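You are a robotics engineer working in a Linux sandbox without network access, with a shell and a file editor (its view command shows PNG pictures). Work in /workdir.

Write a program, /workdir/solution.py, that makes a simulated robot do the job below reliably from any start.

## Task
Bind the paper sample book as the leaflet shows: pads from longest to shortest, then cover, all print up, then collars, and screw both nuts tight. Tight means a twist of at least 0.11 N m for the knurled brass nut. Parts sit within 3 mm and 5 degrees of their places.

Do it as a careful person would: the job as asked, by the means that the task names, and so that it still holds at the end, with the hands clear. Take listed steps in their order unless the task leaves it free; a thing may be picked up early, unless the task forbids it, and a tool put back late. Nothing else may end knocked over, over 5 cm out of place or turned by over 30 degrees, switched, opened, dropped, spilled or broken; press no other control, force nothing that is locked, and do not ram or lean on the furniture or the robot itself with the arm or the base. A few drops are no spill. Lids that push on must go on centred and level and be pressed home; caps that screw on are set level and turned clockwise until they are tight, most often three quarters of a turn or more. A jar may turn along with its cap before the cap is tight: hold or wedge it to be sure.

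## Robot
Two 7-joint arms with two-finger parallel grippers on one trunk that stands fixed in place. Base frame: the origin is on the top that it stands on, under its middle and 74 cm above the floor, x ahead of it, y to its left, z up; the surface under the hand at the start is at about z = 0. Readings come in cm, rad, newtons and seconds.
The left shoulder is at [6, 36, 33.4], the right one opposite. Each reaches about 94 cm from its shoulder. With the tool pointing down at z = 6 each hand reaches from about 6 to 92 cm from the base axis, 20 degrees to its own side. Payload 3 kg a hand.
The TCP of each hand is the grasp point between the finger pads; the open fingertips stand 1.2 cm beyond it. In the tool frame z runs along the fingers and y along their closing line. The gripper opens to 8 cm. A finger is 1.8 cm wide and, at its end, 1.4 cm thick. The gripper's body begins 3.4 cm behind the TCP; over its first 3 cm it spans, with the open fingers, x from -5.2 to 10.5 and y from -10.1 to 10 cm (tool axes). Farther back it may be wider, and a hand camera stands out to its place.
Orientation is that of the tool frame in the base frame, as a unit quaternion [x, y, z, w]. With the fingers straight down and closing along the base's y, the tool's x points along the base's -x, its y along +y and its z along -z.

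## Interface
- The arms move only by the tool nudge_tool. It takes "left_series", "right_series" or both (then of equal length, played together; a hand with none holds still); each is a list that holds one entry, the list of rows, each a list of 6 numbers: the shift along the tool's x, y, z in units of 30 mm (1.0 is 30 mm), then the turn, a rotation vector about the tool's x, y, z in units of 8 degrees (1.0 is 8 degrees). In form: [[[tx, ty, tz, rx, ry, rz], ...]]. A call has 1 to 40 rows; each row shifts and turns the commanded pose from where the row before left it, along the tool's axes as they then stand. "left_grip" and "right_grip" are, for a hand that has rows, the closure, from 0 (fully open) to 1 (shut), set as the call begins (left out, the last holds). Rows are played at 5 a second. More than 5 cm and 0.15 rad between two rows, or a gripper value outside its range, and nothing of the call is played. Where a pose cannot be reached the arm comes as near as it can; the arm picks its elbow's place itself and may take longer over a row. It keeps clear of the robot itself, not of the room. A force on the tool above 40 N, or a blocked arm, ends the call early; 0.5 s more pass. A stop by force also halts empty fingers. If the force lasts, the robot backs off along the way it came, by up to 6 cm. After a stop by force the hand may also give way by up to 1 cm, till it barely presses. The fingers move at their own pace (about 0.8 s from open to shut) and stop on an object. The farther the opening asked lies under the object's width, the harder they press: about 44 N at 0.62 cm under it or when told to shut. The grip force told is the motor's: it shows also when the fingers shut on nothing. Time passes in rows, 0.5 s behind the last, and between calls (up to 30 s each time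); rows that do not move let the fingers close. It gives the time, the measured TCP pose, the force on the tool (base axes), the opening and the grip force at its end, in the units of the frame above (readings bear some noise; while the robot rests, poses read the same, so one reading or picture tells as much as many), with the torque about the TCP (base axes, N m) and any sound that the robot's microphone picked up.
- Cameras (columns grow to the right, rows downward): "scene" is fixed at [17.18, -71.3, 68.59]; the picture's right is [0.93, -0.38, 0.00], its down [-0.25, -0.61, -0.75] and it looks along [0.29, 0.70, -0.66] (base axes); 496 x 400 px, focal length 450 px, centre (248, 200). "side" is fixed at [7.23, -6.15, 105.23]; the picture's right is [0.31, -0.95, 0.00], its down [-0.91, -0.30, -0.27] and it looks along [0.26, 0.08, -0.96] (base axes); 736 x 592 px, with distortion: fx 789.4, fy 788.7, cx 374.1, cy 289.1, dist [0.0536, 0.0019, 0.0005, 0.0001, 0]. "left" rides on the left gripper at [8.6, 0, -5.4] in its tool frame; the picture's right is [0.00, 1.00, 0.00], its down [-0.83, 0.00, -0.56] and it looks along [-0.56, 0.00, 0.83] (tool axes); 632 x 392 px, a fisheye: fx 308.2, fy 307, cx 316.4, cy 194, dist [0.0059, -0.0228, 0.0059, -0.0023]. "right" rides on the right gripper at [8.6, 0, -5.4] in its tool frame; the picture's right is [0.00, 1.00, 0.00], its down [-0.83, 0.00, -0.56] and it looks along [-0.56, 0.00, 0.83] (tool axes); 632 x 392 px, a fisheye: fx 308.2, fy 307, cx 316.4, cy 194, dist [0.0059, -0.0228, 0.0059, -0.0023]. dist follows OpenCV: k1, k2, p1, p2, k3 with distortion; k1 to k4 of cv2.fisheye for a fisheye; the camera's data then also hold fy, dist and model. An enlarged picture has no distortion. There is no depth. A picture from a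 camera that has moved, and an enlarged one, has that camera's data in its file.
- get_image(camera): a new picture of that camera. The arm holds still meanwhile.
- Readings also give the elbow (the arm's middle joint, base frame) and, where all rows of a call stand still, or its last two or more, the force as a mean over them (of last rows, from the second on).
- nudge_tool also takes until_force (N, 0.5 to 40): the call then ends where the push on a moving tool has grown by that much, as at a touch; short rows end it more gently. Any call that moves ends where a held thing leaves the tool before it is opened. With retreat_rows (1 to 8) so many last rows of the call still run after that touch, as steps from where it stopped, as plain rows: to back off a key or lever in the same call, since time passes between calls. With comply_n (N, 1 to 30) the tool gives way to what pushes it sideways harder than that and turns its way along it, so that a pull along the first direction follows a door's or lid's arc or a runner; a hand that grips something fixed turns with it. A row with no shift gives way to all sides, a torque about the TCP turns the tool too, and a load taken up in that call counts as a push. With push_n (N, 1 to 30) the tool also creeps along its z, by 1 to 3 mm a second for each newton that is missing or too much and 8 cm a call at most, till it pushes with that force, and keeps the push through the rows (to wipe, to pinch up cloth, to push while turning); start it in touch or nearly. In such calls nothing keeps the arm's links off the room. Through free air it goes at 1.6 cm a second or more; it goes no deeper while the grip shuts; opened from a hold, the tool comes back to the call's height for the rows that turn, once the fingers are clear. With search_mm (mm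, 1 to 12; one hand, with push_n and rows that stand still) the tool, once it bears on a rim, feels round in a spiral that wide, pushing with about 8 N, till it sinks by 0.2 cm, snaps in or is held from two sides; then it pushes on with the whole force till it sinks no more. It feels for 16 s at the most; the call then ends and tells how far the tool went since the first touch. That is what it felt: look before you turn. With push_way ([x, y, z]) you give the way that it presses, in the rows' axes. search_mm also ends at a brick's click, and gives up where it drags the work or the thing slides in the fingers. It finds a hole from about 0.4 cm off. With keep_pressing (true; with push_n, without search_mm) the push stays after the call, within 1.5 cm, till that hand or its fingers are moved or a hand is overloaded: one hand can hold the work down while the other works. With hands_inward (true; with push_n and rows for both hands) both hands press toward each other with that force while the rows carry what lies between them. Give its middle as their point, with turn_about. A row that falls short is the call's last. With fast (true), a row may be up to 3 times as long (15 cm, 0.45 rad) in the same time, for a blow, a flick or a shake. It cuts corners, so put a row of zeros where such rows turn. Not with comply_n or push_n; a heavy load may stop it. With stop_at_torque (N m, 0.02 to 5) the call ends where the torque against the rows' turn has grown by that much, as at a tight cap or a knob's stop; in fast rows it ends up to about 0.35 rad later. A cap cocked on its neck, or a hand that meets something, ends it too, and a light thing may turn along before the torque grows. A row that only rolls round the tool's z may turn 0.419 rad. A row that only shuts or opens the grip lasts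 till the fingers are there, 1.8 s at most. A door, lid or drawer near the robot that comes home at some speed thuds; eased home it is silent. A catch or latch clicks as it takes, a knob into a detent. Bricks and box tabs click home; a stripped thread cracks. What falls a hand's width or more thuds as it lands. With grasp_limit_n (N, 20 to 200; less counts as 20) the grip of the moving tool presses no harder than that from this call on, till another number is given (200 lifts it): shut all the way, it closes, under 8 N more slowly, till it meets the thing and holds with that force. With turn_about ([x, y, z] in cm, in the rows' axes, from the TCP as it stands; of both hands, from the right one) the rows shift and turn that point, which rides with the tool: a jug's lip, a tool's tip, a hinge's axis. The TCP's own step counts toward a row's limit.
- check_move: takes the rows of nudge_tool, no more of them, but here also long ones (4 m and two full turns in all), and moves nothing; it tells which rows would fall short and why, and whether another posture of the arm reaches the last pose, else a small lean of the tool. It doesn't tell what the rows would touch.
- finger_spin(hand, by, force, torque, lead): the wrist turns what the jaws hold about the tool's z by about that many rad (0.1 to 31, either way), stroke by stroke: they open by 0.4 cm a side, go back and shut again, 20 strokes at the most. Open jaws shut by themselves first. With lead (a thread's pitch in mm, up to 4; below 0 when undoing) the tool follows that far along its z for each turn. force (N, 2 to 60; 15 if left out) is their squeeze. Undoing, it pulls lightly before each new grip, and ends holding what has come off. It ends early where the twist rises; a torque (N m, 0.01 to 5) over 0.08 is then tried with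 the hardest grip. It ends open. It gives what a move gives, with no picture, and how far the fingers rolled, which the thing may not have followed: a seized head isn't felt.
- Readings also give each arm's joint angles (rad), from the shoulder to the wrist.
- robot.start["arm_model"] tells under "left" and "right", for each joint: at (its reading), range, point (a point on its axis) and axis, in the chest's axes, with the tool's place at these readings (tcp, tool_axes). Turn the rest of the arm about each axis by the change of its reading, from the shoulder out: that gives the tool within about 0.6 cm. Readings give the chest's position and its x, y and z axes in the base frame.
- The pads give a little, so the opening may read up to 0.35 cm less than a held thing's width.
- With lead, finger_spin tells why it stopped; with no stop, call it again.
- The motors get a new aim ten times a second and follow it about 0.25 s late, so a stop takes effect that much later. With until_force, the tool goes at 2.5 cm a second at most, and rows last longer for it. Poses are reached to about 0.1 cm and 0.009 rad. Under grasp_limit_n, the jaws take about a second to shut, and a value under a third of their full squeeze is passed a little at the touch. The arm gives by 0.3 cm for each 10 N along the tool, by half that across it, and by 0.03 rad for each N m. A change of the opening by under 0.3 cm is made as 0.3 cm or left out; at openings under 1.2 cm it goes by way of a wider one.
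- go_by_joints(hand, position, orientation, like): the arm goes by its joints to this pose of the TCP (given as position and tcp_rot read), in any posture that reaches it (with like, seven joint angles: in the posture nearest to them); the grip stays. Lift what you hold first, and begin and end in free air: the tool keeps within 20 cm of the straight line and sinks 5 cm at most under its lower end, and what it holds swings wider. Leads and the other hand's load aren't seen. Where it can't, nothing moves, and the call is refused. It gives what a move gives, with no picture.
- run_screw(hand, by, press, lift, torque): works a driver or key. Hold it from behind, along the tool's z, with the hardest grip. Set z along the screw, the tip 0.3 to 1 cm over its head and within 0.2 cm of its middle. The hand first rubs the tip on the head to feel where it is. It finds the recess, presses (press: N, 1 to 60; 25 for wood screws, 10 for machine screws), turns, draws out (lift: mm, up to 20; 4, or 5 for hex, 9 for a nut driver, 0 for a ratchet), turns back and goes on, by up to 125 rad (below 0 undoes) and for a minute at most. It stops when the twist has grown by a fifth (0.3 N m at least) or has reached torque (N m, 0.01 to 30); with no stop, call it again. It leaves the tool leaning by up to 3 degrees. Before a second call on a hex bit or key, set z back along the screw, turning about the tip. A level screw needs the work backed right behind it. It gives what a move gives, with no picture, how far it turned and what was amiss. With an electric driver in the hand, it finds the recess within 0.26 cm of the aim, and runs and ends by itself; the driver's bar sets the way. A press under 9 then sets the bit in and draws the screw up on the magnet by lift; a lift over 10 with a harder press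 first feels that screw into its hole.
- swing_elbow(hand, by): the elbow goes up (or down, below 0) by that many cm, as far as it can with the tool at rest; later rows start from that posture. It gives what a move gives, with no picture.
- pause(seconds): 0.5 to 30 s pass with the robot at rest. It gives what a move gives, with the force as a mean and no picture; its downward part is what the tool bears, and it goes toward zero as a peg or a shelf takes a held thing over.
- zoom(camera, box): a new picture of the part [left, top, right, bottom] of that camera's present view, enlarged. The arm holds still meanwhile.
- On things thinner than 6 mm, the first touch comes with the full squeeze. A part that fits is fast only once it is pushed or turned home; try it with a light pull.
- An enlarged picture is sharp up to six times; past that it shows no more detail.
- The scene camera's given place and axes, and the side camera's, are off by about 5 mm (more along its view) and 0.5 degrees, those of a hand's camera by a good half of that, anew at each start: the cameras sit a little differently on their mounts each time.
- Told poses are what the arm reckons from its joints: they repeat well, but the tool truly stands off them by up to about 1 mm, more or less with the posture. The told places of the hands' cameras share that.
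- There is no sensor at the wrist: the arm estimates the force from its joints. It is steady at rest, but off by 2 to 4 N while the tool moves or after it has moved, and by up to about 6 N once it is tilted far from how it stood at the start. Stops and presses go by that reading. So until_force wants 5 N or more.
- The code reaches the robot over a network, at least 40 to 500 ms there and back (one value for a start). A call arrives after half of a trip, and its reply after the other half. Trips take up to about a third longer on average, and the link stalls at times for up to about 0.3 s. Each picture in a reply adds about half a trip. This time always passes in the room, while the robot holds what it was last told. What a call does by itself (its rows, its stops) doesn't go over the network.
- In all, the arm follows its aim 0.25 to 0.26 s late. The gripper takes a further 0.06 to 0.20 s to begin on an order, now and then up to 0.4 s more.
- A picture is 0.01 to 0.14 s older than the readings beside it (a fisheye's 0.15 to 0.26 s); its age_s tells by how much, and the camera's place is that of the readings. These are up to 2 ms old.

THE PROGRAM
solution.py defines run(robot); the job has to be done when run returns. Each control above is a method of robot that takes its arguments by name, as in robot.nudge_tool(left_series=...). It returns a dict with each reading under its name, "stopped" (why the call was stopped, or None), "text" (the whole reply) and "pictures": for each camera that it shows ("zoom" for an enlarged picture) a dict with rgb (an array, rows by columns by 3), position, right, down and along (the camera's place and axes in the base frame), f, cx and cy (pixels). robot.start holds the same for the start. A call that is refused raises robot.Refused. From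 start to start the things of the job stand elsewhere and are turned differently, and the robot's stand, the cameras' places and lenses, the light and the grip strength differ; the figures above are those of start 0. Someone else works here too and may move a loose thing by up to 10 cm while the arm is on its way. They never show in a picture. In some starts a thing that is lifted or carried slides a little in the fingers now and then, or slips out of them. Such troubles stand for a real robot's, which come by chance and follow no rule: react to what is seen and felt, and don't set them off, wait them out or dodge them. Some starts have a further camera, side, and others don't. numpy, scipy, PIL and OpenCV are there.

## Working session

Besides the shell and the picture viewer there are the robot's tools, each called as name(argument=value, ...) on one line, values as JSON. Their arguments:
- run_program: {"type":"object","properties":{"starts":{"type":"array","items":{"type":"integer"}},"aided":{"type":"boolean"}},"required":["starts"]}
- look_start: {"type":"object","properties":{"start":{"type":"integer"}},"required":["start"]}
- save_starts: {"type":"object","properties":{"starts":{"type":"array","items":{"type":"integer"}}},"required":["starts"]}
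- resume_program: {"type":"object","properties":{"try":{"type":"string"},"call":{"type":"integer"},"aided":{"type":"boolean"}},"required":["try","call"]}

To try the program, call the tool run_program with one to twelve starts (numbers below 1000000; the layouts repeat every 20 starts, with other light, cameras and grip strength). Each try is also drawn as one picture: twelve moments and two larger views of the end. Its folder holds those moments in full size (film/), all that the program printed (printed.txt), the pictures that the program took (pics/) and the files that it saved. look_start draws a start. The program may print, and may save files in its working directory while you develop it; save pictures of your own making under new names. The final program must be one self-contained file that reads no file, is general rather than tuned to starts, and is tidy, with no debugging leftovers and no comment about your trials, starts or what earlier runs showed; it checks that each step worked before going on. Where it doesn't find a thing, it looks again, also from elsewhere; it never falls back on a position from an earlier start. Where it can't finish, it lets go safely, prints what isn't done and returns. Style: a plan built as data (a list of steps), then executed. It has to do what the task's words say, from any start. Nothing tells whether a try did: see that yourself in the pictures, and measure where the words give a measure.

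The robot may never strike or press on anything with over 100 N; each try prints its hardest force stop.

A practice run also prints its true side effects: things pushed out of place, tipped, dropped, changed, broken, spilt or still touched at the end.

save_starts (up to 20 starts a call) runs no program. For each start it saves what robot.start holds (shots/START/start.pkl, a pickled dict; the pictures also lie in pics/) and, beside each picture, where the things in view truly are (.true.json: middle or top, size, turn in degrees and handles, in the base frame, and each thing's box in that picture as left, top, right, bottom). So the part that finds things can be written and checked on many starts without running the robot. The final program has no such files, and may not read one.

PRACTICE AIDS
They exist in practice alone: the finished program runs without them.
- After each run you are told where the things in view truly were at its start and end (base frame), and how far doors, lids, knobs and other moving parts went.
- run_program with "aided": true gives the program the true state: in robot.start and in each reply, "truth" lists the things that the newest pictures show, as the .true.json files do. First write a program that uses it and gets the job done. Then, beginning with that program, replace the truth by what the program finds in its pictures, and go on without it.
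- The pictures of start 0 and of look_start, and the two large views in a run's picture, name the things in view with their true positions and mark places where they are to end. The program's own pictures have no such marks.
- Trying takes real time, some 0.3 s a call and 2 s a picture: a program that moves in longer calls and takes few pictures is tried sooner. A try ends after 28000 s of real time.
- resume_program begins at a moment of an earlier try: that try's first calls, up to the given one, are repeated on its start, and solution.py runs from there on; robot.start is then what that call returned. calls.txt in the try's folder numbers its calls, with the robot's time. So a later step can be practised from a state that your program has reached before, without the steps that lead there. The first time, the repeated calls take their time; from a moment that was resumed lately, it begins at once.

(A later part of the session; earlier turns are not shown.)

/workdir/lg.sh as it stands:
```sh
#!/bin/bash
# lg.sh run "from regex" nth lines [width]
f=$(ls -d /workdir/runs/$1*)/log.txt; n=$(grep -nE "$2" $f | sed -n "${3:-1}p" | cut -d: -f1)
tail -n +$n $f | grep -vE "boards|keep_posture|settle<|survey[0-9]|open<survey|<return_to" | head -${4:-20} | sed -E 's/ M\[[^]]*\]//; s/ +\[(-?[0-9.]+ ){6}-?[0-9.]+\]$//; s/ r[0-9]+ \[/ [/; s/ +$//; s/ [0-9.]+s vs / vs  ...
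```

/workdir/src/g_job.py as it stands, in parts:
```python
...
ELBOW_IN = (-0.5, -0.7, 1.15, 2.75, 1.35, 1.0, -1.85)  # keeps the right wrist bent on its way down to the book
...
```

```bash
cd /workdir
grep -E "share|swept" runs/052_start66/log.txt | head -5 | cut -c1-260; for s in 211 205 206 208 64; do echo $s $(grep "roll<try_twist" runs/052_start$s/log.txt | awk '{print $(NF-6)}' | head -0) $(grep "roll<try_twist" runs/052_start$s/log.txt | grep -oE " o[0-9.]+/[0-9]+" | sort | uniq -c | sort -rn | head -6); done; grep -h "finger_spin\|twist" runs/02[0-9]*/log.txt | grep -v "^  TWIST" | cut -c1-420 | head -12; cat t62.py | head -40
```

```text
  share [('nut', 0.91, '[38.9 2.9 0.8]'), ('collar', 0.76, '[39.2 -7.9 0.4]'), ('collar', 0.47, '[39.6 1.6 0.6]')]
  share [('collar', 1.16, '[49.6 13.6 0.4]'), ('nut', 1.07, '[49.5 19.5 0.8]'), ('nut', 0.91, '[38.9 2.9 0.8]'), ('collar', 0.78, '[48.4 13.9 2.4]')]
  swept 64s [('collar', '[49.59 13.65 0.44]', 1), ('collar', '[48.40 13.86 2.43]', 35), ('nut', '[49.55 19.53 0.82]', 1), ('nut', '[38.94 2.87 0.78]', 6)]
  share [('collar', 0.7, '[49.6 13.6 0.4]')]
  share [('collar', 0.86, '[49.6 13.5 0.3]')]
211 67 o1.73/20 59 o1.68/20 31 o1.70/20 18 o1.71/20 9 o1.66/20 5 o1.74/20
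205 35 o1.68/31 11 o1.72/31 3 o1.68/32 2 o1.68/30 1 o1.72/32 1 o1.72/30
206 31 o1.64/43 13 o1.68/43 9 o1.72/43 2 o1.72/44 2 o1.68/42 1 o1.72/42
208 50 o1.68/26 22 o1.71/26 4 o1.74/26 2 o1.74/25 2 o1.68/25 1 o1.71/27
64 31 o1.68/23 14 o1.73/23 10 o1.70/23 3 o1.70/22 3 o1.68/24 3 o1.68/22
STROKE 0 twist -0.070 sd 0.009 0.005 z 7.41 calls 34
STROKE 1 twist -0.070 sd 0.019 0.005 z 7.41 calls 41
STROKE 2 twist 0.010 sd 0.008 0.000 z 7.40 calls 48
STROKE 3 twist 0.000 sd 0.016 0.000 z 7.39 calls 55
STROKE 4 twist -0.010 sd 0.008 0.000 z 7.39 calls 62
STROKE 5 twist 0.007 sd 0.014 0.005 z 7.38 calls 69
STROKE 6 twist -0.020 sd 0.016 0.000 z 7.37 calls 82
STROKE 7 twist 0.010 sd 0.016 0.000 z 7.37 calls 89
STROKE 8 twist 0.050 sd 0.017 0.005 z 7.36 calls 98
STROKE 9 twist 0.013 sd 0.017 0.005 z 7.35 calls 105
STROKE 10 twist 0.007 sd 0.017 0.005 z 7.35 calls 118
STROKE 11 twist -0.017 sd 0.014 0.005 z 7.34 calls 125
"""offline replay of the first sweep for small parts"""
from t26 import *
import json
from multiprocessing import Pool
def pics(run):
    fs=sorted(glob.glob('runs/%s/pics/*.json'%run)); fs=[f for f in fs if not os.path.basename(f).startswith('000')]
    lefts=[i for i,f in enumerate(fs) if f.endswith('_left.json')]
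    fs=fs[lefts[1]+1:lefts[2]]; return fs[len(fs)%4:]
def view(f,st):
    c=json.load(open(f)); c['rgb']=cv2.imread(f[:-4]+'png')[...,::-1].copy()
    return c
def one(run):
    try:
        b=state(run,1); st=pickle.load(open('runs/%s/state01.pkl'%run,'rb')); fs=pics(run)
    except Exception as e: return run,repr(e)
    if len(fs)<4: return run,'few'
    T=None
    for f in sorted(glob.glob('runs/%s/dbg/*.pkl'%run)):
        T=pickle.load(open(f,'rb')).get('truth') or []
        T=[t for t in T if 'collar' in t['name'] or 'nut' in t['name']]
        if len(T)==4: break
    if not T or len(T)<4: return run,None
    lens=st['hands'][0]['lens']; mount=unplain(st['hands'][0]['mount']); q=iter(fs)
    def look(points=None):
        c=view(next(q),st); v=mkview(c); tool=v.camera@Pose(np.array([8.6,0,-5.4]),mount.R).inverse
        w=Hand.view_of(b.left,c,tool,1.5); w.free[w.rgb.max(axis=2)<5]=0; return w
    b.left.mount=mount; b.left.look=look; b.stand_over=lambda *a:None
    parts=b.collars+b.nuts
    for p in parts: p.pose=None
    got={}
    import builtins
    def so(parts,sightings,taken,f=share_out0):
        got['s']=sightings; r=f(parts,sightings,taken); got['r']=r; return r
    globals()['share_out']=so; Bench.sweep_for.__globals__['share_out']=so
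    t0=time.time(); b.sweep_for(parts,b.cover_board.pose.p,stretches=len(fs)//4); dt=time.time()-t0
    out=[]
    for t in T:
        sh=COLLAR if 'collar' in t['name'] else NUT
        near=[m for s,m in got['s'] if s is sh and np.linalg.norm(m.pose.p-t['centre'])<0.8]
        out.append('%s T%d %.2f'%(t['name'][-3:],t['tilt'],max([m.score for m in near],default=0)))
```

```bash
cd /workdir; ./lg.sh 052_start211 "STEP 16" 1 1 >/dev/null; n=$(grep -n "STEP 16" runs/052_start211/log.txt | cut -d: -f1); tail -n +$n runs/052_start211/log.txt | head -70 | cut -c1-150 | sed 's/<tighten_nut//; s/<action//'
```

```text
== STEP 16 tighten the first nut calls 771 clock 1232 real 2768
  #773 l travel<hover_over_nut t1233.8 r2767 [28.04 6.12 11.77] y48 p-0 o2.27/0 F[-1 -1 -0] M[0.20 -0.07 -0.12]    [0.45 -0.05 0.50 2.82 0
  #774 r close t1235.6 r2776 [29.40 -11.47 2.09] y89 p-25 o5.57/20 F[-2 -1 2] M[0.03 -0.14 -0.10]    
  #776 l travel<hover_over_nut<reach_for_nut t1236.9 r2784 [28.08 6.12 11.77] y48 p-0 o2.27/0 F[-1 -1 -0] M[0.21 -0.07 -0.12]    [0.45 -0.05 0.50 2.82
  fit165 match_posts<locate_posts<reach_for_nut s0.80 [29.75 6.02 7.49] y88.4 T0.0 0.1s 
  #778 l settle<reach_for_nut t1238.3 r2795 [27.96 6.06 10.42] y48 p-0 o2.27/0 F[-3 -0 -0] M[0.04 -0.23 -0.04]    
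  #779 l feel<reach_for_nut t1240.8 r2812 [28.01 6.06 8.26] y48 p-0 o2.27/0 F[-1 1 0] M[-0.09 -0.07 0.03]    
  NUTS reach [('[29.6 3.9]', -91.0), ('[28.0 7.3]', -154.0), ('[31.6 7.3]', -36.0)]
  #781 l roll t1243.0 r2830 [28.05 6.04 8.25] y-10 p0 o1.68/20 F[-1 -1 -1] M[-0.06 0.11 0.04]    
  #782 l open t1244.6 r2842 [28.01 6.10 8.23] y-10 p-0 o2.27/0 F[-1 -0 -1] M[0.04 0.03 -0.02]    
  #783 l roll<try_twist t1245.9 r2851 [28.01 6.06 8.24] y-15 p-0 o1.68/20 F[-1 0 -1] M[-0.05 0.00 0.13]    
  #784 l open<try_twist t1247.0 r2859 [28.01 6.06 8.24] y-16 p0 o2.27/0 F[-1 0 -0] M[-0.02 0.02 0.03]    
  TWIST 0.10
  #785 l roll<try_twist t1248.3 r2869 [28.01 6.06 8.24] y-21 p0 o1.68/20 F[-1 -0 0] M[0.02 0.16 0.09]    
  #786 l open<try_twist t1249.4 r2878 [28.01 6.06 8.23] y-22 p0 o2.27/0 F[0 2 1] M[-0.10 0.19 0.00]    
  TWIST 0.09
  #787 l roll<try_twist t1250.7 r2889 [28.00 6.05 8.23] y-27 p0 o1.68/20 F[1 -1 -1] M[-0.05 0.20 0.13]    
  #788 l open<try_twist t1252.2 r2901 [28.00 6.05 8.23] y-28 p0 o2.27/0 F[1 0 -1] M[0.02 0.17 0.00]    
  TWIST 0.13
  #789 l roll<try_twist t1253.8 r2913 [27.99 6.08 8.21] y-33 p0 o1.68/20 F[-3 -1 -0] M[-0.04 -0.29 0.07]    
  #790 l open<try_twist t1255.3 r2926 [27.99 6.08 8.21] y-33 p0 o2.27/0 F[-4 0 0] M[-0.04 -0.27 -0.02]    
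  TWIST 0.09
  #791 l roll<try_twist t1256.6 r2938 [27.99 6.08 8.21] y-39 p0 o1.68/20 F[-1 1 -1] M[-0.16 0.00 0.11]    
  #792 l open<try_twist t1258.2 r2952 [27.99 6.08 8.20] y-39 p0 o2.27/0 F[-1 1 -1] M[-0.15 -0.01 0.00]    
  TWIST 0.11
  #793 l roll<try_twist t1259.6 r2964 [27.99 6.08 8.20] y-45 p0 o1.68/20 F[-2 -3 -0] M[0.22 0.04 0.21]    
  #794 l open<try_twist t1261.2 r2978 [27.99 6.08 8.20] y-45 p0 o2.27/0 F[-1 -2 -1] M[0.23 0.01 0.02]    
  TWIST 0.19
  #795 l roll<try_twist t1262.5 r2989 [27.98 6.07 8.27] y-51 p0 o1.70/20 F[-0 -1 -2] M[0.06 -0.02 0.10]    
  #796 l open<try_twist t1263.6 r2998 [27.98 6.07 8.27] y-52 p0 o2.30/0 F[-0 -1 -2] M[0.10 -0.01 -0.06]    
  TWIST 0.16
  #797 l roll t1265.5 r3014 [28.04 6.08 8.26] y49 p-0 o2.30/0 F[-1 -1 1] M[0.21 -0.04 -0.04]    
  NUTS stroke [('[29.6 3.9]', -91.0), ('[28.0 7.3]', 136.0), ('[31.6 7.3]', -36.0)]
  #799 l roll t1267.5 r3029 [28.01 6.08 8.23] y-10 p0 o1.73/20 F[-0 -2 2] M[-0.04 -0.02 -0.13]    
  #800 l open t1268.6 r3037 [28.01 6.07 8.22] y-10 p0 o2.30/0 F[-1 -1 2] M[-0.05 -0.02 -0.07]    
  #801 l roll<try_twist t1269.9 r3045 [28.00 6.07 8.22] y-16 p0 o1.68/20 F[-1 1 -1] M[-0.08 0.04 -0.03]    
  #802 l open<try_twist t1271.0 r3053 [28.00 6.07 8.22] y-16 p0 o2.27/0 F[-1 1 -1] M[-0.12 0.06 0.02]    
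  TWIST -0.05
  #803 l roll<try_twist t1272.3 r3062 [28.02 6.06 8.22] y-21 p0 o1.68/20 F[-4 -1 1] M[-0.04 -0.27 0.23]    
  #804 l open<try_twist t1273.4 r3069 [28.02 6.06 8.21] y-22 p0 o2.27/0 F[-4 0 1] M[-0.02 -0.26 0.08]    
  TWIST 0.15
  #805 l roll<try_twist t1274.9 r3081 [28.02 6.06 8.21] y-27 p0 o1.70/20 F[-1 1 -0] M[-0.13 0.02 0.16]    
  #806 l open<try_twist t1275.9 r3088 [28.02 6.06 8.21] y-27 p0 o2.30/0 F[-1 1 -0] M[-0.08 0.04 0.12]    
  TWIST 0.04
  #807 l roll<try_twist t1277.2 r3096 [28.02 6.05 8.21] y-33 p0 o1.73/20 F[-2 -0 0] M[0.00 -0.20 0.01]    
  #808 l open<try_twist t1278.3 r3103 [28.02 6.05 8.21] y-33 p0 o2.34/0 F[-2 -0 0] M[-0.03 -0.17 -0.05]    
  TWIST 0.06
  #809 l roll<try_twist t1279.8 r3112 [28.05 6.02 8.20] y-39 p0 o1.74/20 F[-1 -2 -1] M[0.13 -0.02 -0.03]    
  #810 l open<try_twist t1280.9 r3119 [27.98 6.12 8.19] y-40 p0 o2.34/0 F[-2 -1 -2] M[0.00 -0.12 -0.14]    
  TWIST 0.11
  #811 l roll<try_twist t1282.2 r3127 [27.97 6.10 8.19] y-46 p0 o1.73/20 F[-2 -1 -0] M[-0.04 0.06 -0.07]    
  #812 l open<try_twist t1283.8 r3137 [27.97 6.10 8.19] y-46 p0 o2.34/0 F[-2 -1 -1] M[-0.02 0.03 -0.08]    
  TWIST 0.01
  #813 l roll<try_twist t1285.1 r3146 [27.97 6.10 8.19] y-52 p0 o1.70/20 F[-3 3 2] M[-0.06 0.09 -0.04]    
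  #814 l open<try_twist t1286.7 r3158 [27.97 6.10 8.19] y-51 p0 o2.29/0 F[-1 0 -2] M[-0.03 0.08 -0.04]    
  TWIST 0.00
  #815 l roll t1288.6 r3173 [28.03 6.11 8.30] y49 p-0 o2.29/0 F[-2 0 -0] M[0.06 0.06 -0.04]    
  NUTS stroke [('[29.6 3.9]', -91.0), ('[28.0 7.3]', 123.0), ('[31.6 7.3]', -36.0)]
  #817 l roll t1290.6 r3190 [28.04 6.06 8.29] y-10 p0 o1.73/20 F[-2 -2 -0] M[0.24 -0.16 -0.03]    
  #818 l open t1291.7 r3199 [28.04 6.07 8.28] y-10 p0 o2.32/0 F[-2 -1 -0] M[0.26 -0.18 -0.01]    
  #819 l roll<try_twist t1293.0 r3209 [28.04 6.04 8.29] y-16 p0 o1.70/20 F[-2 -1 -1] M[0.05 -0.08 0.04]    
  #820 l open<try_twist t1294.1 r3218 [28.04 6.04 8.29] y-16 p0 o2.30/0 F[-3 0 -1] M[0.02 -0.09 0.07]    
  TWIST -0.03
  #821 l roll<try_twist t1295.4 r3229 [28.05 6.03 8.29] y-22 p0 o1.68/20 F[-1 -1 -2] M[-0.07 -0.10 0.03]    
  #822 l open<try_twist t1296.5 r3237 [28.03 6.13 8.25] y-22 p-0 o2.27/0 F[-2 1 -2] M[-0.14 -0.09 0.01]    
  TWIST 0.02
  #823 l roll<try_twist t1297.8 r3248 [28.02 6.10 8.25] y-27 p-0 o1.68/20 F[-2 -2 2] M[0.30 -0.10 0.17]    
  #824 l open<try_twist t1298.9 r3257 [28.02 6.10 8.25] y-28 p-0 o2.27/0 F[-1 -2 2] M[0.34 -0.08 0.07]    
  TWIST 0.10
  #825 l roll<try_twist t1300.2 r3268 [28.03 6.09 8.25] y-34 p-0 o1.71/20 F[-1 -1 1] M[0.14 -0.11 0.13]    
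```

```bash
cd /workdir; ls; wc -l src/*; cat src/g_job.py
```

```text
books.py
build.py
dev.py
ed.py
exp
fd.py
final_v1.py
head0.py
head1.py
kin.py
lastviews.py
lg.py
lg.sh
ls.sh
mont.py
mounts.pkl
o.png
o2.png
pics
pk.py
runs
shots
sm.py
solution.py
src
src_bak036
src_bak038
src_bak041
src_bak046
src_bak048
st.py
start0
strip.py
t1.py
t10.py
t11.py
t2.py
t20.py
t21.py
t22.py
t23.py
t24.py
t25.py
t26.py
t27.py
t28.py
t3.py
t30.py
t31.py
t32.py
t33.py
t34.py
t35.py
t36.py
t4.py
t40.py
t41.py
t42.py
t5.py
t50.py
t51.py
t52.py
t53.py
t54.py
t55.py
t56.py
t57.py
t58.py
t59.py
t6.py
t60.py
t61.py
t62.py
t63.py
t64.py
t65.py
t66.py
t67.py
t7.py
t70.py
t71.py
t8.py
t9.py
v
vu.py
   101 src/a_geometry.py
   102 src/b_shapes.py
   134 src/c_things.py
   301 src/d_vision.py
   227 src/e_hands.py
   435 src/f_bench.py
   651 src/g_job.py
   155 src/z_debug.py
  2106 total
# ---------------------------------------------------------------------------------- handling

Grasp = namedtuple("Grasp", "cost hold width opening")
Grasp.__doc__ = "A way to take a thing: its pose in the tool, its width there, and the fingers' opening on the way in."

GRIP_FORCE = 32
STEEP = 40
FAR_RIGHT = -20
HANDOVER = Pose((40, 0, 26), turn(Z, 90) @ turn(Y, 90))
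PITCHES = (0, 10, 20, 30, 40, 50, -10, -25)
FINGER_ROOM = ((0.45, 0.0), (0.2, 0.5), (0.05, 1.5))  # room to spare, and what it adds to a grasp's cost


def sheet_grasps(thing, offsets, facings):
    """Across the sheet at these offsets from its middle, the camera toward its holes (180) or away (0)."""
    depths = ((1.8 * thing.half[2], 0), (thing.half[2], 0.3), (0.1, 0.7), (-0.8 * thing.half[2], 1.3))
    best_view = np.clip(4 * (thing.mouth[0] - 4), 0, 18)
    for offset, facing, pitch, (depth, shallowness), opening in itertools.product(
            offsets, facings, PITCHES, depths, (7.0, 6.3)):
        R = pointing_down(facing, pitch)
        ahead = turn(Z, facing) @ -X
        p = offset * X - 0.9 * np.sin(np.radians(pitch)) * ahead + (finger_drop(pitch) - depth - thing.half[2]) * Z
        cost = abs(offset - 0.4) / 3 + abs(pitch - best_view) / 40
        cost += shallowness * (1 + abs(pitch) / 80) + (7 - opening) / 2
        yield Grasp(cost, Pose(p, R).inverse, SHEET_WIDTH, opening)


def upright_grasps(part):
    """From straight above, so that the grooves in the fingers centre the collar or nut."""
    heights = (0.18, 0.35) if part.shape is COLLAR else (0.4, 0.65, 0.95)
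    for yaw, height, play in itertools.product(range(-190, 41, 10), heights, (1.0, 0.55)):
        tool = Pose(part.pose.p + (FINGER_REACH + height - part.half[2]) * Z, pointing_down(yaw))
        cost = abs(yaw) / 200 + 2 * (height - heights[0]) + (1 - play)
        yield Grasp(cost, tool.inverse @ level(part.pose.p, 0), 2 * part.half[0], 2 * part.half[0] + play)


def shifting_grasps(part):
    """All ways to pinch a collar or nut. Best are those from which the hand, by pitching, can stand it up."""
    for yaw, pitch in itertools.product(heading(part.pose.R[:, 2]) + np.arange(0, 360, 15), PITCHES):
        R = pointing_down(yaw, pitch).T @ part.pose.R
        sides = [part.shape.contacts(side * R[1]) @ R.T for side in (1, -1)]
        width, askew = np.ptp(np.vstack(sides)[:, 1]), 45 - abs(angle_between(R[:, 2], Y) % 90 - 45)
        cost = part.unrest(pointing_down(0, righting_pitch(part, R)) @ R) / 12 + askew / 15 + abs(pitch) / 100
        for x, z in itertools.product(np.linspace(-0.75, 0.75, 7), np.linspace(0.45, 1.45, 5)):
            inside = min(np.minimum(FINGER_HALF_WIDTH - np.abs(points[:, 0] + x), FINGER_REACH - points[:, 2] - z).max()
                         for points in sides)
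            for play in (1.0, 0.55) if inside > 0.28 else ():
                off_centre = x ** 2 + (z - 0.4) ** 2
                yield Grasp(cost + 2 * off_centre + (1 - play), Pose((x, 0, z), R), width, width + play)


def righting_pitch(part, R):
    """The pitch at which to set down a collar or nut that has these axes in the tool."""
    return min(range(-25, 51, 5), key=lambda pitch: part.unrest(pointing_down(0, pitch) @ R) + abs(pitch) / 10)


class Handler(Bench):
    """Picking things up and putting them down."""

    def touches_down(self, thing, grasp, tool):
        """Whether the open fingers all but stand on the surface that a sheet lies on."""
        return not thing.is_round and not self.has_room(tool.shifted(-0.2 * Z), grasp.opening, thing, padding=0)

    def fits(self, thing, grasp, tool, padding):
        """Whether the hand has room for a grasp, and closes on nothing but the thing even if it comes a little low."""
        if not self.has_room(tool, grasp.opening, thing, padding):
            return False
        slack = 0.0 if thing.is_round or self.touches_down(thing, grasp, tool) else 0.1
        return self.has_room(tool.shifted(-slack * Z), grasp.width - 0.3, thing, padding=0)

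    def choose_grasp(self, hand, thing, grasps, destinations):
        """The best grasp with room for the hand, from which it can also get to one of the destinations."""
        def reachable(tool):
            key = tuple(np.round(np.r_[tool.p[:2] / 1.5, rotvec(tool.R) * 8]))
            if key not in known:
                known[key] = self.can_reach(hand, tool)
            return known[key]

        known, options = {}, []
        for grasp in grasps:
            tool = thing.pose @ grasp.hold.inverse
            cost = grasp.cost + hand.strain(tool) + sum(sameness(tool, tried) for tried in thing.tried_grasps)
            options += [(cost + tightness, grasp, tool, padding) for padding, tightness in FINGER_ROOM]
        for _, grasp, tool, padding in sorted(options, key=lambda option: option[0]):
            if self.fits(thing, grasp, tool, padding) and reachable(tool):
                if any(reachable(goal) for goal in itertools.islice(destinations(thing, grasp.hold), 4)):
                    return grasp
        return None

    def pick_up(self, hand, thing, grasps, destinations):
        """Take the thing by the best of the grasps; False if none of them will do."""
        for _ in range(4):
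            grasp = self.choose_grasp(hand, thing, grasps, destinations)
            if grasp is None:
                break
            if not hand.calibrated:
                self.calibrate(hand)
            self.travel(hand, (thing.pose @ grasp.hold.inverse).shifted(APPROACH * Z), opening=grasp.opening)
            self.last_look(hand, thing)
            tool = thing.pose @ grasp.hold.inverse
            thing.tried_grasps.append(tool)
            if self.fits(thing, grasp, tool.shifted(0.04 * Z), padding=0) and hand.reaches(tool):
                self.take(hand, thing, grasp, tool)
                self.lift(hand)
                return True
        return False

    def take(self, hand, thing, grasp, tool):
        """Go down and close. For a sheet that lies flat on something, the fingers first feel for that surface."""
        further = 0.4 * self.touches_down(thing, grasp, tool)
        hand.settle(tool.shifted(1.6 * Z), tolerance=0.1)
        meant = hand.aim.shifted(-1.6 * Z)
        short = hand.feel(meant.shifted(-further * Z))
        if short > 0.35 + further:
            raise Setback(f"the fingers landed on something beside the {thing.name}")
        if short or further:
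            hand.move(hand.aim.shifted((0.04 if further else 0.12) * Z) if short else meant)
        self.grip(hand, thing, grasp)

    @staticmethod
    def grip(hand, thing, grasp):
        hand.close(GRIP_FORCE)
        if not -0.45 < hand.opening - grasp.width < 0.2:
            hand.open(grasp.opening)
            raise Setback(f"the fingers did not close on the {thing.name}")
        hand.load, hand.hold = thing, grasp.hold

    def lift(self, hand):
        """Raise the load clear of the posts. A sheet that may hang on them is levelled first, or it would jam."""
        thing, rise = hand.load, APPROACH
        mouth = thing.pose @ thing.mouth
        if self.at_posts(thing, thing.pose):
            rise = max(TIP_HEIGHT + 1 - mouth[2], 1.5)
            if not thing.is_round and mouth[2] > thing.pose.p[2] and thing.pose.tilt < STEEP:
                hand.move(hand.aim.turned(aligning(thing.pose.R[:, 2], Z), mouth), step=0.3)
        hand.move(hand.aim.shifted(rise * Z), step=0.8)

    def last_look(self, hand, thing):
        """Just above the thing, make sure that it is still there and take its exact place."""
        if thing.is_round:
            view = hand.look(thing.pose.p + box_corners((1.5, 1.5, 1)))
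            match = identify([view], thing.shape, [thing.pose], (0.5, 0.5) + (FIXED,) * 4, play=0.8, good=0.65)
        else:
            view = hand.look()
            match = self.refine(thing, [view], [thing.pose], play=1.2)
            self.refit_boards([view], thing.pose.p)
        if match.score < 0.45:
            raise Setback(f"the {thing.name} is no longer where it was")
        thing.pose = match.pose

    def check_load(self, hand):
        """Measure how the load sits in the fingers; it may have slid or pivoted. Gives the picture."""
        thing, tool = hand.load, hand.pose
        held = tool @ hand.hold
        if thing.is_round:
            view = hand.look(held.p + box_corners((1, 1, 1)))
        else:
            front = thing.grid[(hand.hold @ thing.grid)[:, 0] > -1.5]
            view = hand.look(held @ front)
        pivot = tool @ (0, 0, 0.8)
        poses = [held.turned(turn(tool.R[:, 1], angle), pivot).shifted(-sag * Z)
                 for sag in (0, 0.4, 0.8) for angle in (0, -4, 4, -9, 9, -15, 15, -24, 24)]
        freedom = (0.4, 0.1, 0.4, FIXED, 6, FIXED) if thing.is_round else (0.5, 0.1, 0.4, 1, 6, 1)
        match = identify([view], thing.shape, poses, freedom, play=1.2, good=0.65, axes=tool.R)
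        if match.score < 0.4:
            raise Setback(f"the {thing.name} sits askew in the fingers")
        hand.hold = tool.inverse @ match.pose
        return view

    def resting_places(self, thing, hold):
        """Tool poses at which a thing, held like this, can be left lying tidily; the nearest first."""
        return self.open_spots(thing, hold) if thing.is_round else self.vacant_slots(thing, hold)

    def open_spots(self, part, hold):
        """On the emptied pad boards, a tipped part lying lengthwise so that the hand can pitch freely over it."""
        pitch = righting_pitch(part, hold.R)
        turns = [pointing_down(yaw, pitch) for yaw in sorted(range(-180, 180, 15), key=abs)]
        turns = [R for R in turns if part.unrest(R @ hold.R) < TOPPLING_LEAN or abs((R @ hold.R)[1, 2]) < 0.14]
        solid = np.vstack([HAND_BODY, *finger_parts(3.2), hold @ part.shape.rings[:, :3]])
        spots = [board.pose @ (x, y, BOARD_TOP / 2) for board in self.pad_boards for x in (-3, 3) for y in (-7.3, 7.3)]
        for spot in sorted(spots, key=lambda spot: np.linalg.norm(spot - part.pose.p)):
            if all(self.has_room(Pose(spot + 2 * Z, pointing_down(0, extreme)), 3.0, part) for extreme in (-25, 50)):
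                for R in turns[:2]:
                    tool = Pose(spot - R @ hold.p, R).at_height(spot[2] + 0.12 - (solid @ R[2]).min())
                    if self.has_room(tool, 3.2, part):
                        yield tool

    def vacant_slots(self, thing, hold):
        """On the rails of the pad boards or, failing that, on the stack behind the posts."""
        blocks = self.blocks(thing)
        slots = [level(board.pose @ (x, 0, 0), board.pose.yaw + swing).at_height(thing.height)
                 for board in self.pad_boards for x in MIDDLE_SLOTS for swing in (90, -90)
                 if abs(wrap(board.pose.yaw + swing - self.book.yaw)) < 90]
        slots.sort(key=lambda slot: np.linalg.norm(slot.p - thing.pose.p))
        slots = [slot @ Pose(along * X) for along in (0, 1.2, -1.2) for slot in slots]
        for slot in (*slots, self.book @ thing.seat.shifted(-2.2 * X)):
            vacant = surface_heights(blocks, slot @ (1.05 * thing.grid)).max() < slot.p[2]
            if vacant and self.has_room((slot @ hold.inverse).shifted(0.2 * Z), 7.0, thing, padding=0.1):
                yield slot @ hold.inverse

    def put_down(self, hand):
        """Leave the load at a tidy place or, failing that, on whatever is under it."""
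        thing = hand.load
        places = itertools.islice(self.resting_places(thing, hand.hold), 16)
        tool = next((tool for tool in places if self.can_reach(hand, tool)), None)
        if tool:
            self.travel(hand, tool.shifted(APPROACH * Z))
            hand.move(tool.shifted(1.2 * Z), step=0.8)
        hand.feel(tool.shifted(0.05 * Z) if tool else hand.aim.at_height(FINGER_REACH))
        left_at = hand.pose @ hand.hold
        thing.pose = Pose(left_at.p) if thing.is_round else left_at
        hand.open(hand.opening + 1.4)
        hand.move(hand.aim.shifted(APPROACH * Z), step=0.8)

    def carry_aside(self, hand, thing, grasps):
        if not self.pick_up(hand, thing, grasps, self.resting_places):
            return False
        self.check_load(hand)
        self.put_down(hand)
        return True

    def ways_out(self, thing, grasps):
        """Shifts for a thing that is hemmed in; first those that leave it unpropped, with room for most grasps."""
        def merit(shift):
            way = thing.pose @ thing.grid + 0.12 * Z + np.linspace(0, 1, 9)[:, None, None] * shift
            clearance = np.minimum(distances(blocks, way, padding=-0.25).min(axis=1), 0)
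            there, propped = thing.pose.shifted(shift), 0.0
            if not thing.is_round:
                there = level(there.p, there.yaw).at_height(self.ground_under(thing, there) + thing.half[2])
                propped = np.ptp(surface_heights(blocks, there @ (0.95 * thing.grid)))
            room = sum(self.fits(thing, grasp, there @ grasp.hold.inverse, 0.3) for grasp in sample)
            gain = np.sqrt(room) + (-0.05 if room else 0.02) * np.linalg.norm(shift)
            return gain - propped + 20 * (clearance.min() - clearance[0])

        blocks, sample = self.blocks(thing), grasps[::len(grasps) // 100 | 1]
        if thing.is_round:
            shifts = itertools.product((2, 3.5, 5, 7), range(0, 360, 30))
        else:
            shifts = itertools.product((1, 2, 3, 4.5, 6, 8, 10, 13), thing.pose.yaw + np.arange(0, 360, 90))
        return sorted((distance * turn(Z, angle) @ X for distance, angle in shifts), key=merit, reverse=True)

    def pushing_poses(self, thing, shift):
        """Where the shut fingers can stand behind a thing, as low as they can follow it through the shift."""
        way, points = unit(shift), thing.pose @ thing.grid
        points = points[np.abs((points - thing.pose.p) @ np.cross(way, Z)) < 0.7]
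        rear = points[points @ way < (points @ way).min() + 0.3]
        for pitch, (swing, gap) in itertools.product((0, 25, -15), ((0, 1.6), (180, 1.6), (90, 2.2), (-90, 2.2))):
            behind = Pose(rear.mean(axis=0) - gap * way, pointing_down(heading(way) + swing, pitch))
            for dip in np.arange(1.6, 0.15, -0.07):
< truncated lines 346-432 >
...(self.left)
        self.survey()
        self.sweep_for(self.collars + self.nuts, self.cover_board.pose.p, stretches=3)

    def over_seat(self, thing, hold, height):
        """The tool pose that holds the thing level over its seat, with its mouth at this height over the tips."""
        target = self.book @ thing.seat.at_height(height + thing.half[2])
        if not thing.is_round:
            return target @ hold.inverse
        R = pointing_down(self.book.yaw - 90 + (STROKE if thing.shape is NUT else -STROKE) * 0.8)
        R = aligning(R @ hold.R[:, 2], Z) @ R
        return Pose(target.p - R @ hold.p, R)

    def release_pose(self, thing, hold):
        """As low over the seat as the fingers can go."""
        tool = self.over_seat(thing, hold, (thing.seat @ thing.mouth)[2])
        overhang = (self.book @ thing.seat @ thing.mouth)[2] - (tool @ finger_parts(0)[0])[:, 2].min()
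        return tool.shifted(max(overhang + 0.2, 0) * Z)

    def sighting_poses(self, thing, hold):
        """Tool poses that hold the thing beside the posts, so that the camera sees them past it."""
        above = self.over_seat(thing, hold, 0.9 + 0.9 * self.nuts[0].bound)
        ahead = unit(above.R[:, 0] * (1, 1, 0))
        tips = self.book @ box_corners((0.4, 2.2, 0.45)) - 0.45 * Z
        for back, aside in SIGHTING_OFFSETS:
            tool = above.shifted(aside * above.R[:, 1] - back * ahead)
            view = self.left.lens_at(tool, 2 * thing.half[1])
            view.cover(tool @ hold @ thing.corners)
            if view.sees(tips).all():
                yield tool

    def seat_places(self, thing, hold):
        """The release pose, if the thing can be threaded when it is held like this."""
        tool = self.release_pose(thing, hold)
        room = thing.is_round or self.has_room(tool, 7.2, thing)
        return [tool] if room and any(self.sighting_poses(thing, hold)) else []

    def load_height(self):
        """How far the mouth of the left hand's load is over the tips."""
        return (self.book.inverse @ self.left.pose @ self.left.hold @ self.left.load.mouth)[2]

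    def sight_posts(self):
        """Hold the load beside the posts and measure both."""
        hand, thing = self.left, self.left.load
        poses = self.sighting_poses(thing, hand.hold)
        tool = next((tool for tool in poses if hand.reaches(self.in_aisle(tool, tool.p[2]), tool)), None)
        if tool is None:
            raise Setback(f"the {thing.name} hides the posts")
        self.travel(hand, tool)
        view = self.check_load(hand)
        if not thing.is_round and holes_shown(view, thing, hand.pose @ hand.hold) < 0.45:
            raise Setback(f"the holes of the {thing.name} are not at this end")
        self.locate_posts(hand)

    def enter(self, depth):
        """Bring the load down over the posts' tips by this much."""
        hand, thing = self.left, self.left.load
        for miss in ((0, 0), (0, 0), (0.12, 0), (-0.12, 0), (0, 0.12), (0, -0.12)):
            self.sight_posts()
            above = self.over_seat(thing, hand.hold, 0.4).shifted(self.book.R[:, :2] @ miss)
            hand.move(above.at_height(hand.aim.p[2]), step=1.5)
            hand.settle(above, hand.hold @ thing.mouth)
            hand.feel(hand.aim.shifted(-(0.4 + depth) * Z), step=0.08)
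            self.check_load(hand)
            if self.load_height() < -0.6 * depth:
                return
            hand.move(hand.aim.shifted((1 + depth) * Z), step=0.4)
        raise Setback(f"the {thing.name} will not go onto the posts")

    def pass_shoulder(self):
        """A hole's rim catches where the thread meets the shank, so ease the load past it with a slight sway."""
        hand, thing = self.left, self.left.load
        for _ in range(4):
            drop = self.load_height() + THREAD_LENGTH + 0.3
            rows = np.arange(1, 33)
            hand.play([hand.aim.shifted(0.13 * np.sin(row * np.pi / 4) * self.book.R[:, 0] - drop * row / 32 * Z)
                       for row in rows])
            self.check_load(hand)
            if self.load_height() < -THREAD_LENGTH - 0.15:
                return
            hand.settle(self.over_seat(thing, hand.hold, -ENTRY_DEPTH), hand.hold @ thing.mouth)
        raise Setback(f"the {thing.name} sticks on the posts")

    def slide_on(self):
        """Thread the sheet or collar that the left hand holds, let go of it at its seat and see that it lies there."""
        hand, thing = self.left, self.left.load
        self.enter(ENTRY_DEPTH)
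        self.pass_shoulder()
        release = hand.aim.at_height(self.release_pose(thing, hand.hold).p[2])
        if hand.feel(release, step=0.25, force=8) > 0.6:
            raise Setback(f"the {thing.name} does not slide down the posts")
        self.let_go_and_check()

    def let_go_and_check(self):
        hand, thing = self.left, self.left.load
        hand.open(2 * thing.half[1] + (0.8 if thing.is_round else 1.6))
        thing.pose = self.book @ thing.seat
        raised = hand.aim.shifted(APPROACH * Z)
        hand.move(raised, raised, step=0.8)
        if thing.is_round:
            view = hand.look(thing.pose.p + box_corners((1.5, 1.5, 1)))
            match = identify([view], thing.shape, [thing.pose], (0.1, 0.1, 0.5, 1, 1, FIXED), play=0.8, good=0.6)
        else:
            match = self.refine(thing, [hand.look()], [thing.pose], play=0.8)
        thing.pose = match.pose
        if match.score < 0.4 or not self.confirm_seated(thing):
            raise Setback(f"the {thing.name} did not settle in its place")

    def confirm_seated(self, thing):
        off = self.book.inverse @ thing.pose @ thing.mouth - thing.seat @ thing.mouth
        level_enough = (thing.lean(thing.pose.R) < 12 if thing.is_round else
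                        thing.pose.tilt < 4.5 and abs(wrap(thing.pose.yaw - self.book.yaw)) < 5)
        thing.bound = bool(np.hypot(*off[:2]) < 0.5 and abs(off[2]) < 0.25 and level_enough)
        self.set_book(self.book)
        return thing.bound

    def add_sheet(self, index):
        thing = self.sheets[index]
        all_along = np.linspace(1 - thing.half[0], thing.half[0] - 1, 2 * int(thing.half[0]) - 1)
        for _ in range(6):
            self.survey()
            self.find_sheet(thing)
            if not thing.face_down and self.confirm_seated(thing):
                return
            grasps = list(sheet_grasps(thing, (0, 0.7, -0.7, 1.4, -1.4), [180]))
            if not self.pick_up(self.left, thing, grasps, self.seat_places):
                self.rearrange(thing, list(sheet_grasps(thing, all_along, [180, 0])))
            elif thing.face_down:
                self.turn_over()
            else:
                self.slide_on()
                return
        raise Setback(f"the {thing.name} cannot be taken the right way round")

    def fetch(self, part):
        """Get a collar or nut upright into the left hand. False if it turns out to be in its place already."""
        for _ in range(4):
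            self.survey()
            self.find_small_part(part)
            if self.confirm_seated(part):
                return False
            if part.lean(part.pose.R) < 8:
                part.pose = Pose(part.pose.p)
                if self.pick_up(self.left, part, list(upright_grasps(part)), self.seat_places):
                    return True
            self.rearrange(part, list(shifting_grasps(part)))
        raise Setback(f"the {part.name} cannot be stood upright")

    def add_collar(self, index):
        if self.fetch(self.collars[index]):
            self.slide_on()

    def add_nut(self, index):
        if self.fetch(self.nuts[index]):
            self.enter(NUT_SLIP_ON + 0.05)
            self.let_go_and_check()

    def astride_book(self):
        """The right hand's pose with a finger on either side of the book's far end, well away from the nuts."""
        height = self.book.p[2] - TIP_HEIGHT + MAT_TOP + 0.25 + finger_drop(-25)
        return Pose(self.book @ (-17.6 * X), pointing_down(self.book.yaw, -25)).at_height(height)

    def way_to_book(self):
        """Where the right hand's way down to the book begins, and its way back ends."""
        return self.in_aisle(self.astride_book(), 22).shifted(-4 * Y)

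    def book_is_steadied(self):
        return self.book is not None and np.linalg.norm(self.right.aim.p - self.astride_book().p) < 1.5

    def steady_book(self):
        """Set the right hand astride the book, so that it cannot turn along with a nut."""
        hand = self.right
        if self.book_is_steadied():
            return
        self.survey()
        self.stand_over(self.left, self.book.p, (2, 0, 4), self.book.yaw - 90)
        hand.go_by_joints(self.way_to_book(), ELBOW_IN)
        self.travel(hand, self.astride_book().shifted(5 * Z), opening=FULL_OPENING)
        self.locate_posts(self.left)
        hand.settle(self.astride_book().shifted(2.5 * Z), tolerance=0.15)
        if hand.feel(hand.aim.shifted(-2.5 * Z)) > 0.3:
            raise Setback("the right hand landed on the book")

    def clear_hands(self):
        if self.book_is_steadied():
            self.right.open(FULL_OPENING)
            self.right.move(self.right.aim.shifted(5 * Z), step=0.8)
            self.travel(self.right, self.way_to_book())
        super().clear_hands()

    def around_nut(self, index, yaw):
        """The left hand's pose for turning a nut; within the stroke its fingers miss the other one."""
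        middle = self.book @ self.collars[index].seat.p + (COLLAR.half[2] + NUT.half[2]) * Z
        return Pose(middle + 0.85 * Z, pointing_down(self.book.yaw - 90 + yaw))

    def hover_over_nut(self, index, yaw):
        self.travel(self.left, self.around_nut(index, yaw).shifted(APPROACH * Z), opening=NUT_CLEAR)

    def gap_under_nut(self, index):
        """Look at a nut from two sides; gives how far it is off its collar, below 0 once it squeezes the pads."""
        hand, nut, views = self.left, self.nuts[index], []
        for yaw in (-STROKE, STROKE):
            self.hover_over_nut(index, yaw)
            self.locate_posts(hand)
            views.append(hand.look(nut.pose.p + box_corners((1.5, 1.5, 1))))
        match = identify(views, NUT, [nut.pose], (0.3, 0.3, 0.4, 2, 2, FIXED), play=0.8, good=0.7)
        if match.score < 0.5:
            raise Setback("the nut is not to be seen on its post")
        nut.seat = nut.seat.at_height(match.pose.p[2] - self.book.p[2])
        return (nut.seat @ nut.mouth - self.collars[index].seat.p)[2] - COLLAR.half[2]

    def reach_for_nut(self, index):
        hand = self.left
        self.hover_over_nut(index, STROKE)
        self.locate_posts(hand)
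        tool = self.around_nut(index, STROKE)
        hand.settle(tool.shifted(2.2 * Z))
        if hand.feel(hand.aim.shifted(-2.2 * Z), step=0.25) > 0.3:
            raise Setback("the fingers landed on a nut")

    def leave_nut(self):
        self.left.move(self.left.aim.shifted(APPROACH * Z), step=1.2)

    def run_nut_down(self, index):
        """Spin a nut down onto its collar, with a grip so light that it slips once the nut is snug."""
        hand, nut = self.left, self.nuts[index]
        advance = THREAD_PITCH * 2 * STROKE / 360
        self.steady_book()
        for _ in range(4):
            gap = self.gap_under_nut(index)
            if gap < 0.06:
                return
            self.reach_for_nut(index)
            for _ in range(round((gap + STACK_GIVE) / advance)):
                hand.roll(2 * STROKE, NUT_LIGHT_GRIP)
                hand.roll(-2 * STROKE, NUT_CLEAR)
                nut.seat = nut.seat.shifted(-advance * Z)
            self.leave_nut()
        raise Setback("the nut does not go down")

    def try_twist(self):
        """Give the nut a short, hard twist. The torque that goes as the fingers open is what it stood."""
        hand = self.left
        hand.roll(TRIAL_TURN, NUT_HARD_GRIP)
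        twisting = hand.read("moment")[2]
        hand.open(NUT_CLEAR)
        return twisting - hand.read("moment")[2]

    def tighten_nut(self, index):
        """Turn the nut with the hardest grip until it has stood the twist asked for again and again.

        On the knurl the fingers bite and slip by turns, so each stroke ends in a series of short trial twists.
        """
        hand, twists = self.left, []
        self.steady_book()
        self.hover_over_nut(index, STROKE)
        self.right.close(20)
        if abs(self.right.opening - SHEET_WIDTH) > 0.4:
            raise Setback("the right hand has no hold of the book")
        self.reach_for_nut(index)
        for _ in range(10):
            hand.roll(2 * STROKE - TRIALS * TRIAL_TURN, NUT_HARD_GRIP)
            hand.open(NUT_CLEAR)
            if sum(twist >= TIGHT + TWIST_MARGIN for twist in twists) >= TWISTS_TO_STAND:
                self.right.open(FULL_OPENING)
                self.leave_nut()
                print(f"The {POST_NAMES[index]} nut stood a twist of {max(twists):.2f} N m.")
                self.nuts[index].seat = self.nuts[index].seat.shifted(-STACK_GIVE * Z)
                return
            twists += [self.try_twist() for _ in range(TRIALS)]
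            hand.roll(-2 * STROKE, NUT_CLEAR)
        raise Setback("the nut does not come tight")

    def withdraw(self):
        self.clear_hands()
        self.park(self.right)
        self.park(self.left)

    def carry_out(self, step):
        for attempt in range(ATTEMPTS):
            try:
                if attempt:
                    self.clear_hands()
                step.action(self, *step.arguments)
                return True
            except (Setback, ValueError, cv2.error) as setback:
                print(f"{step.title}: {setback}")
        return False


# -------------------------------------------------------------------------------------- plan

Step = namedtuple("Step", "title action arguments")

ATTEMPTS = 8
SHEET_NAMES = [name for name, _, _ in PADS] + ["cover"]
POST_NAMES = ["first", "second"]
PLAN = [
    Step("find the parts", Binder.get_bearings, ()),
    *[Step(f"put on the {name}", Binder.add_sheet, (i,)) for i, name in enumerate(SHEET_NAMES)],
    *[Step(f"put on the {name} collar", Binder.add_collar, (i,)) for i, name in enumerate(POST_NAMES)],
    *[Step(f"put on the {name} nut", Binder.add_nut, (i,)) for i, name in enumerate(POST_NAMES)],
    *[Step(f"run the {name} nut down", Binder.run_nut_down, (i,)) for i, name in enumerate(POST_NAMES)],
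    *[Step(f"tighten the {name} nut", Binder.tighten_nut, (i,)) for i, name in enumerate(POST_NAMES)],
    Step("take the hands away", Binder.withdraw, ()),
]


def run(robot):
    binder = Binder(robot)
    for index, step in enumerate(PLAN):
        if not binder.carry_out(step):
            undone = PLAN[index:-1] if binder.carry_out(PLAN[-1]) else PLAN[index:]
            print("Not done:", "; ".join(step.title for step in undone))
            return
    print("The book is bound and both nuts are tight.")
```

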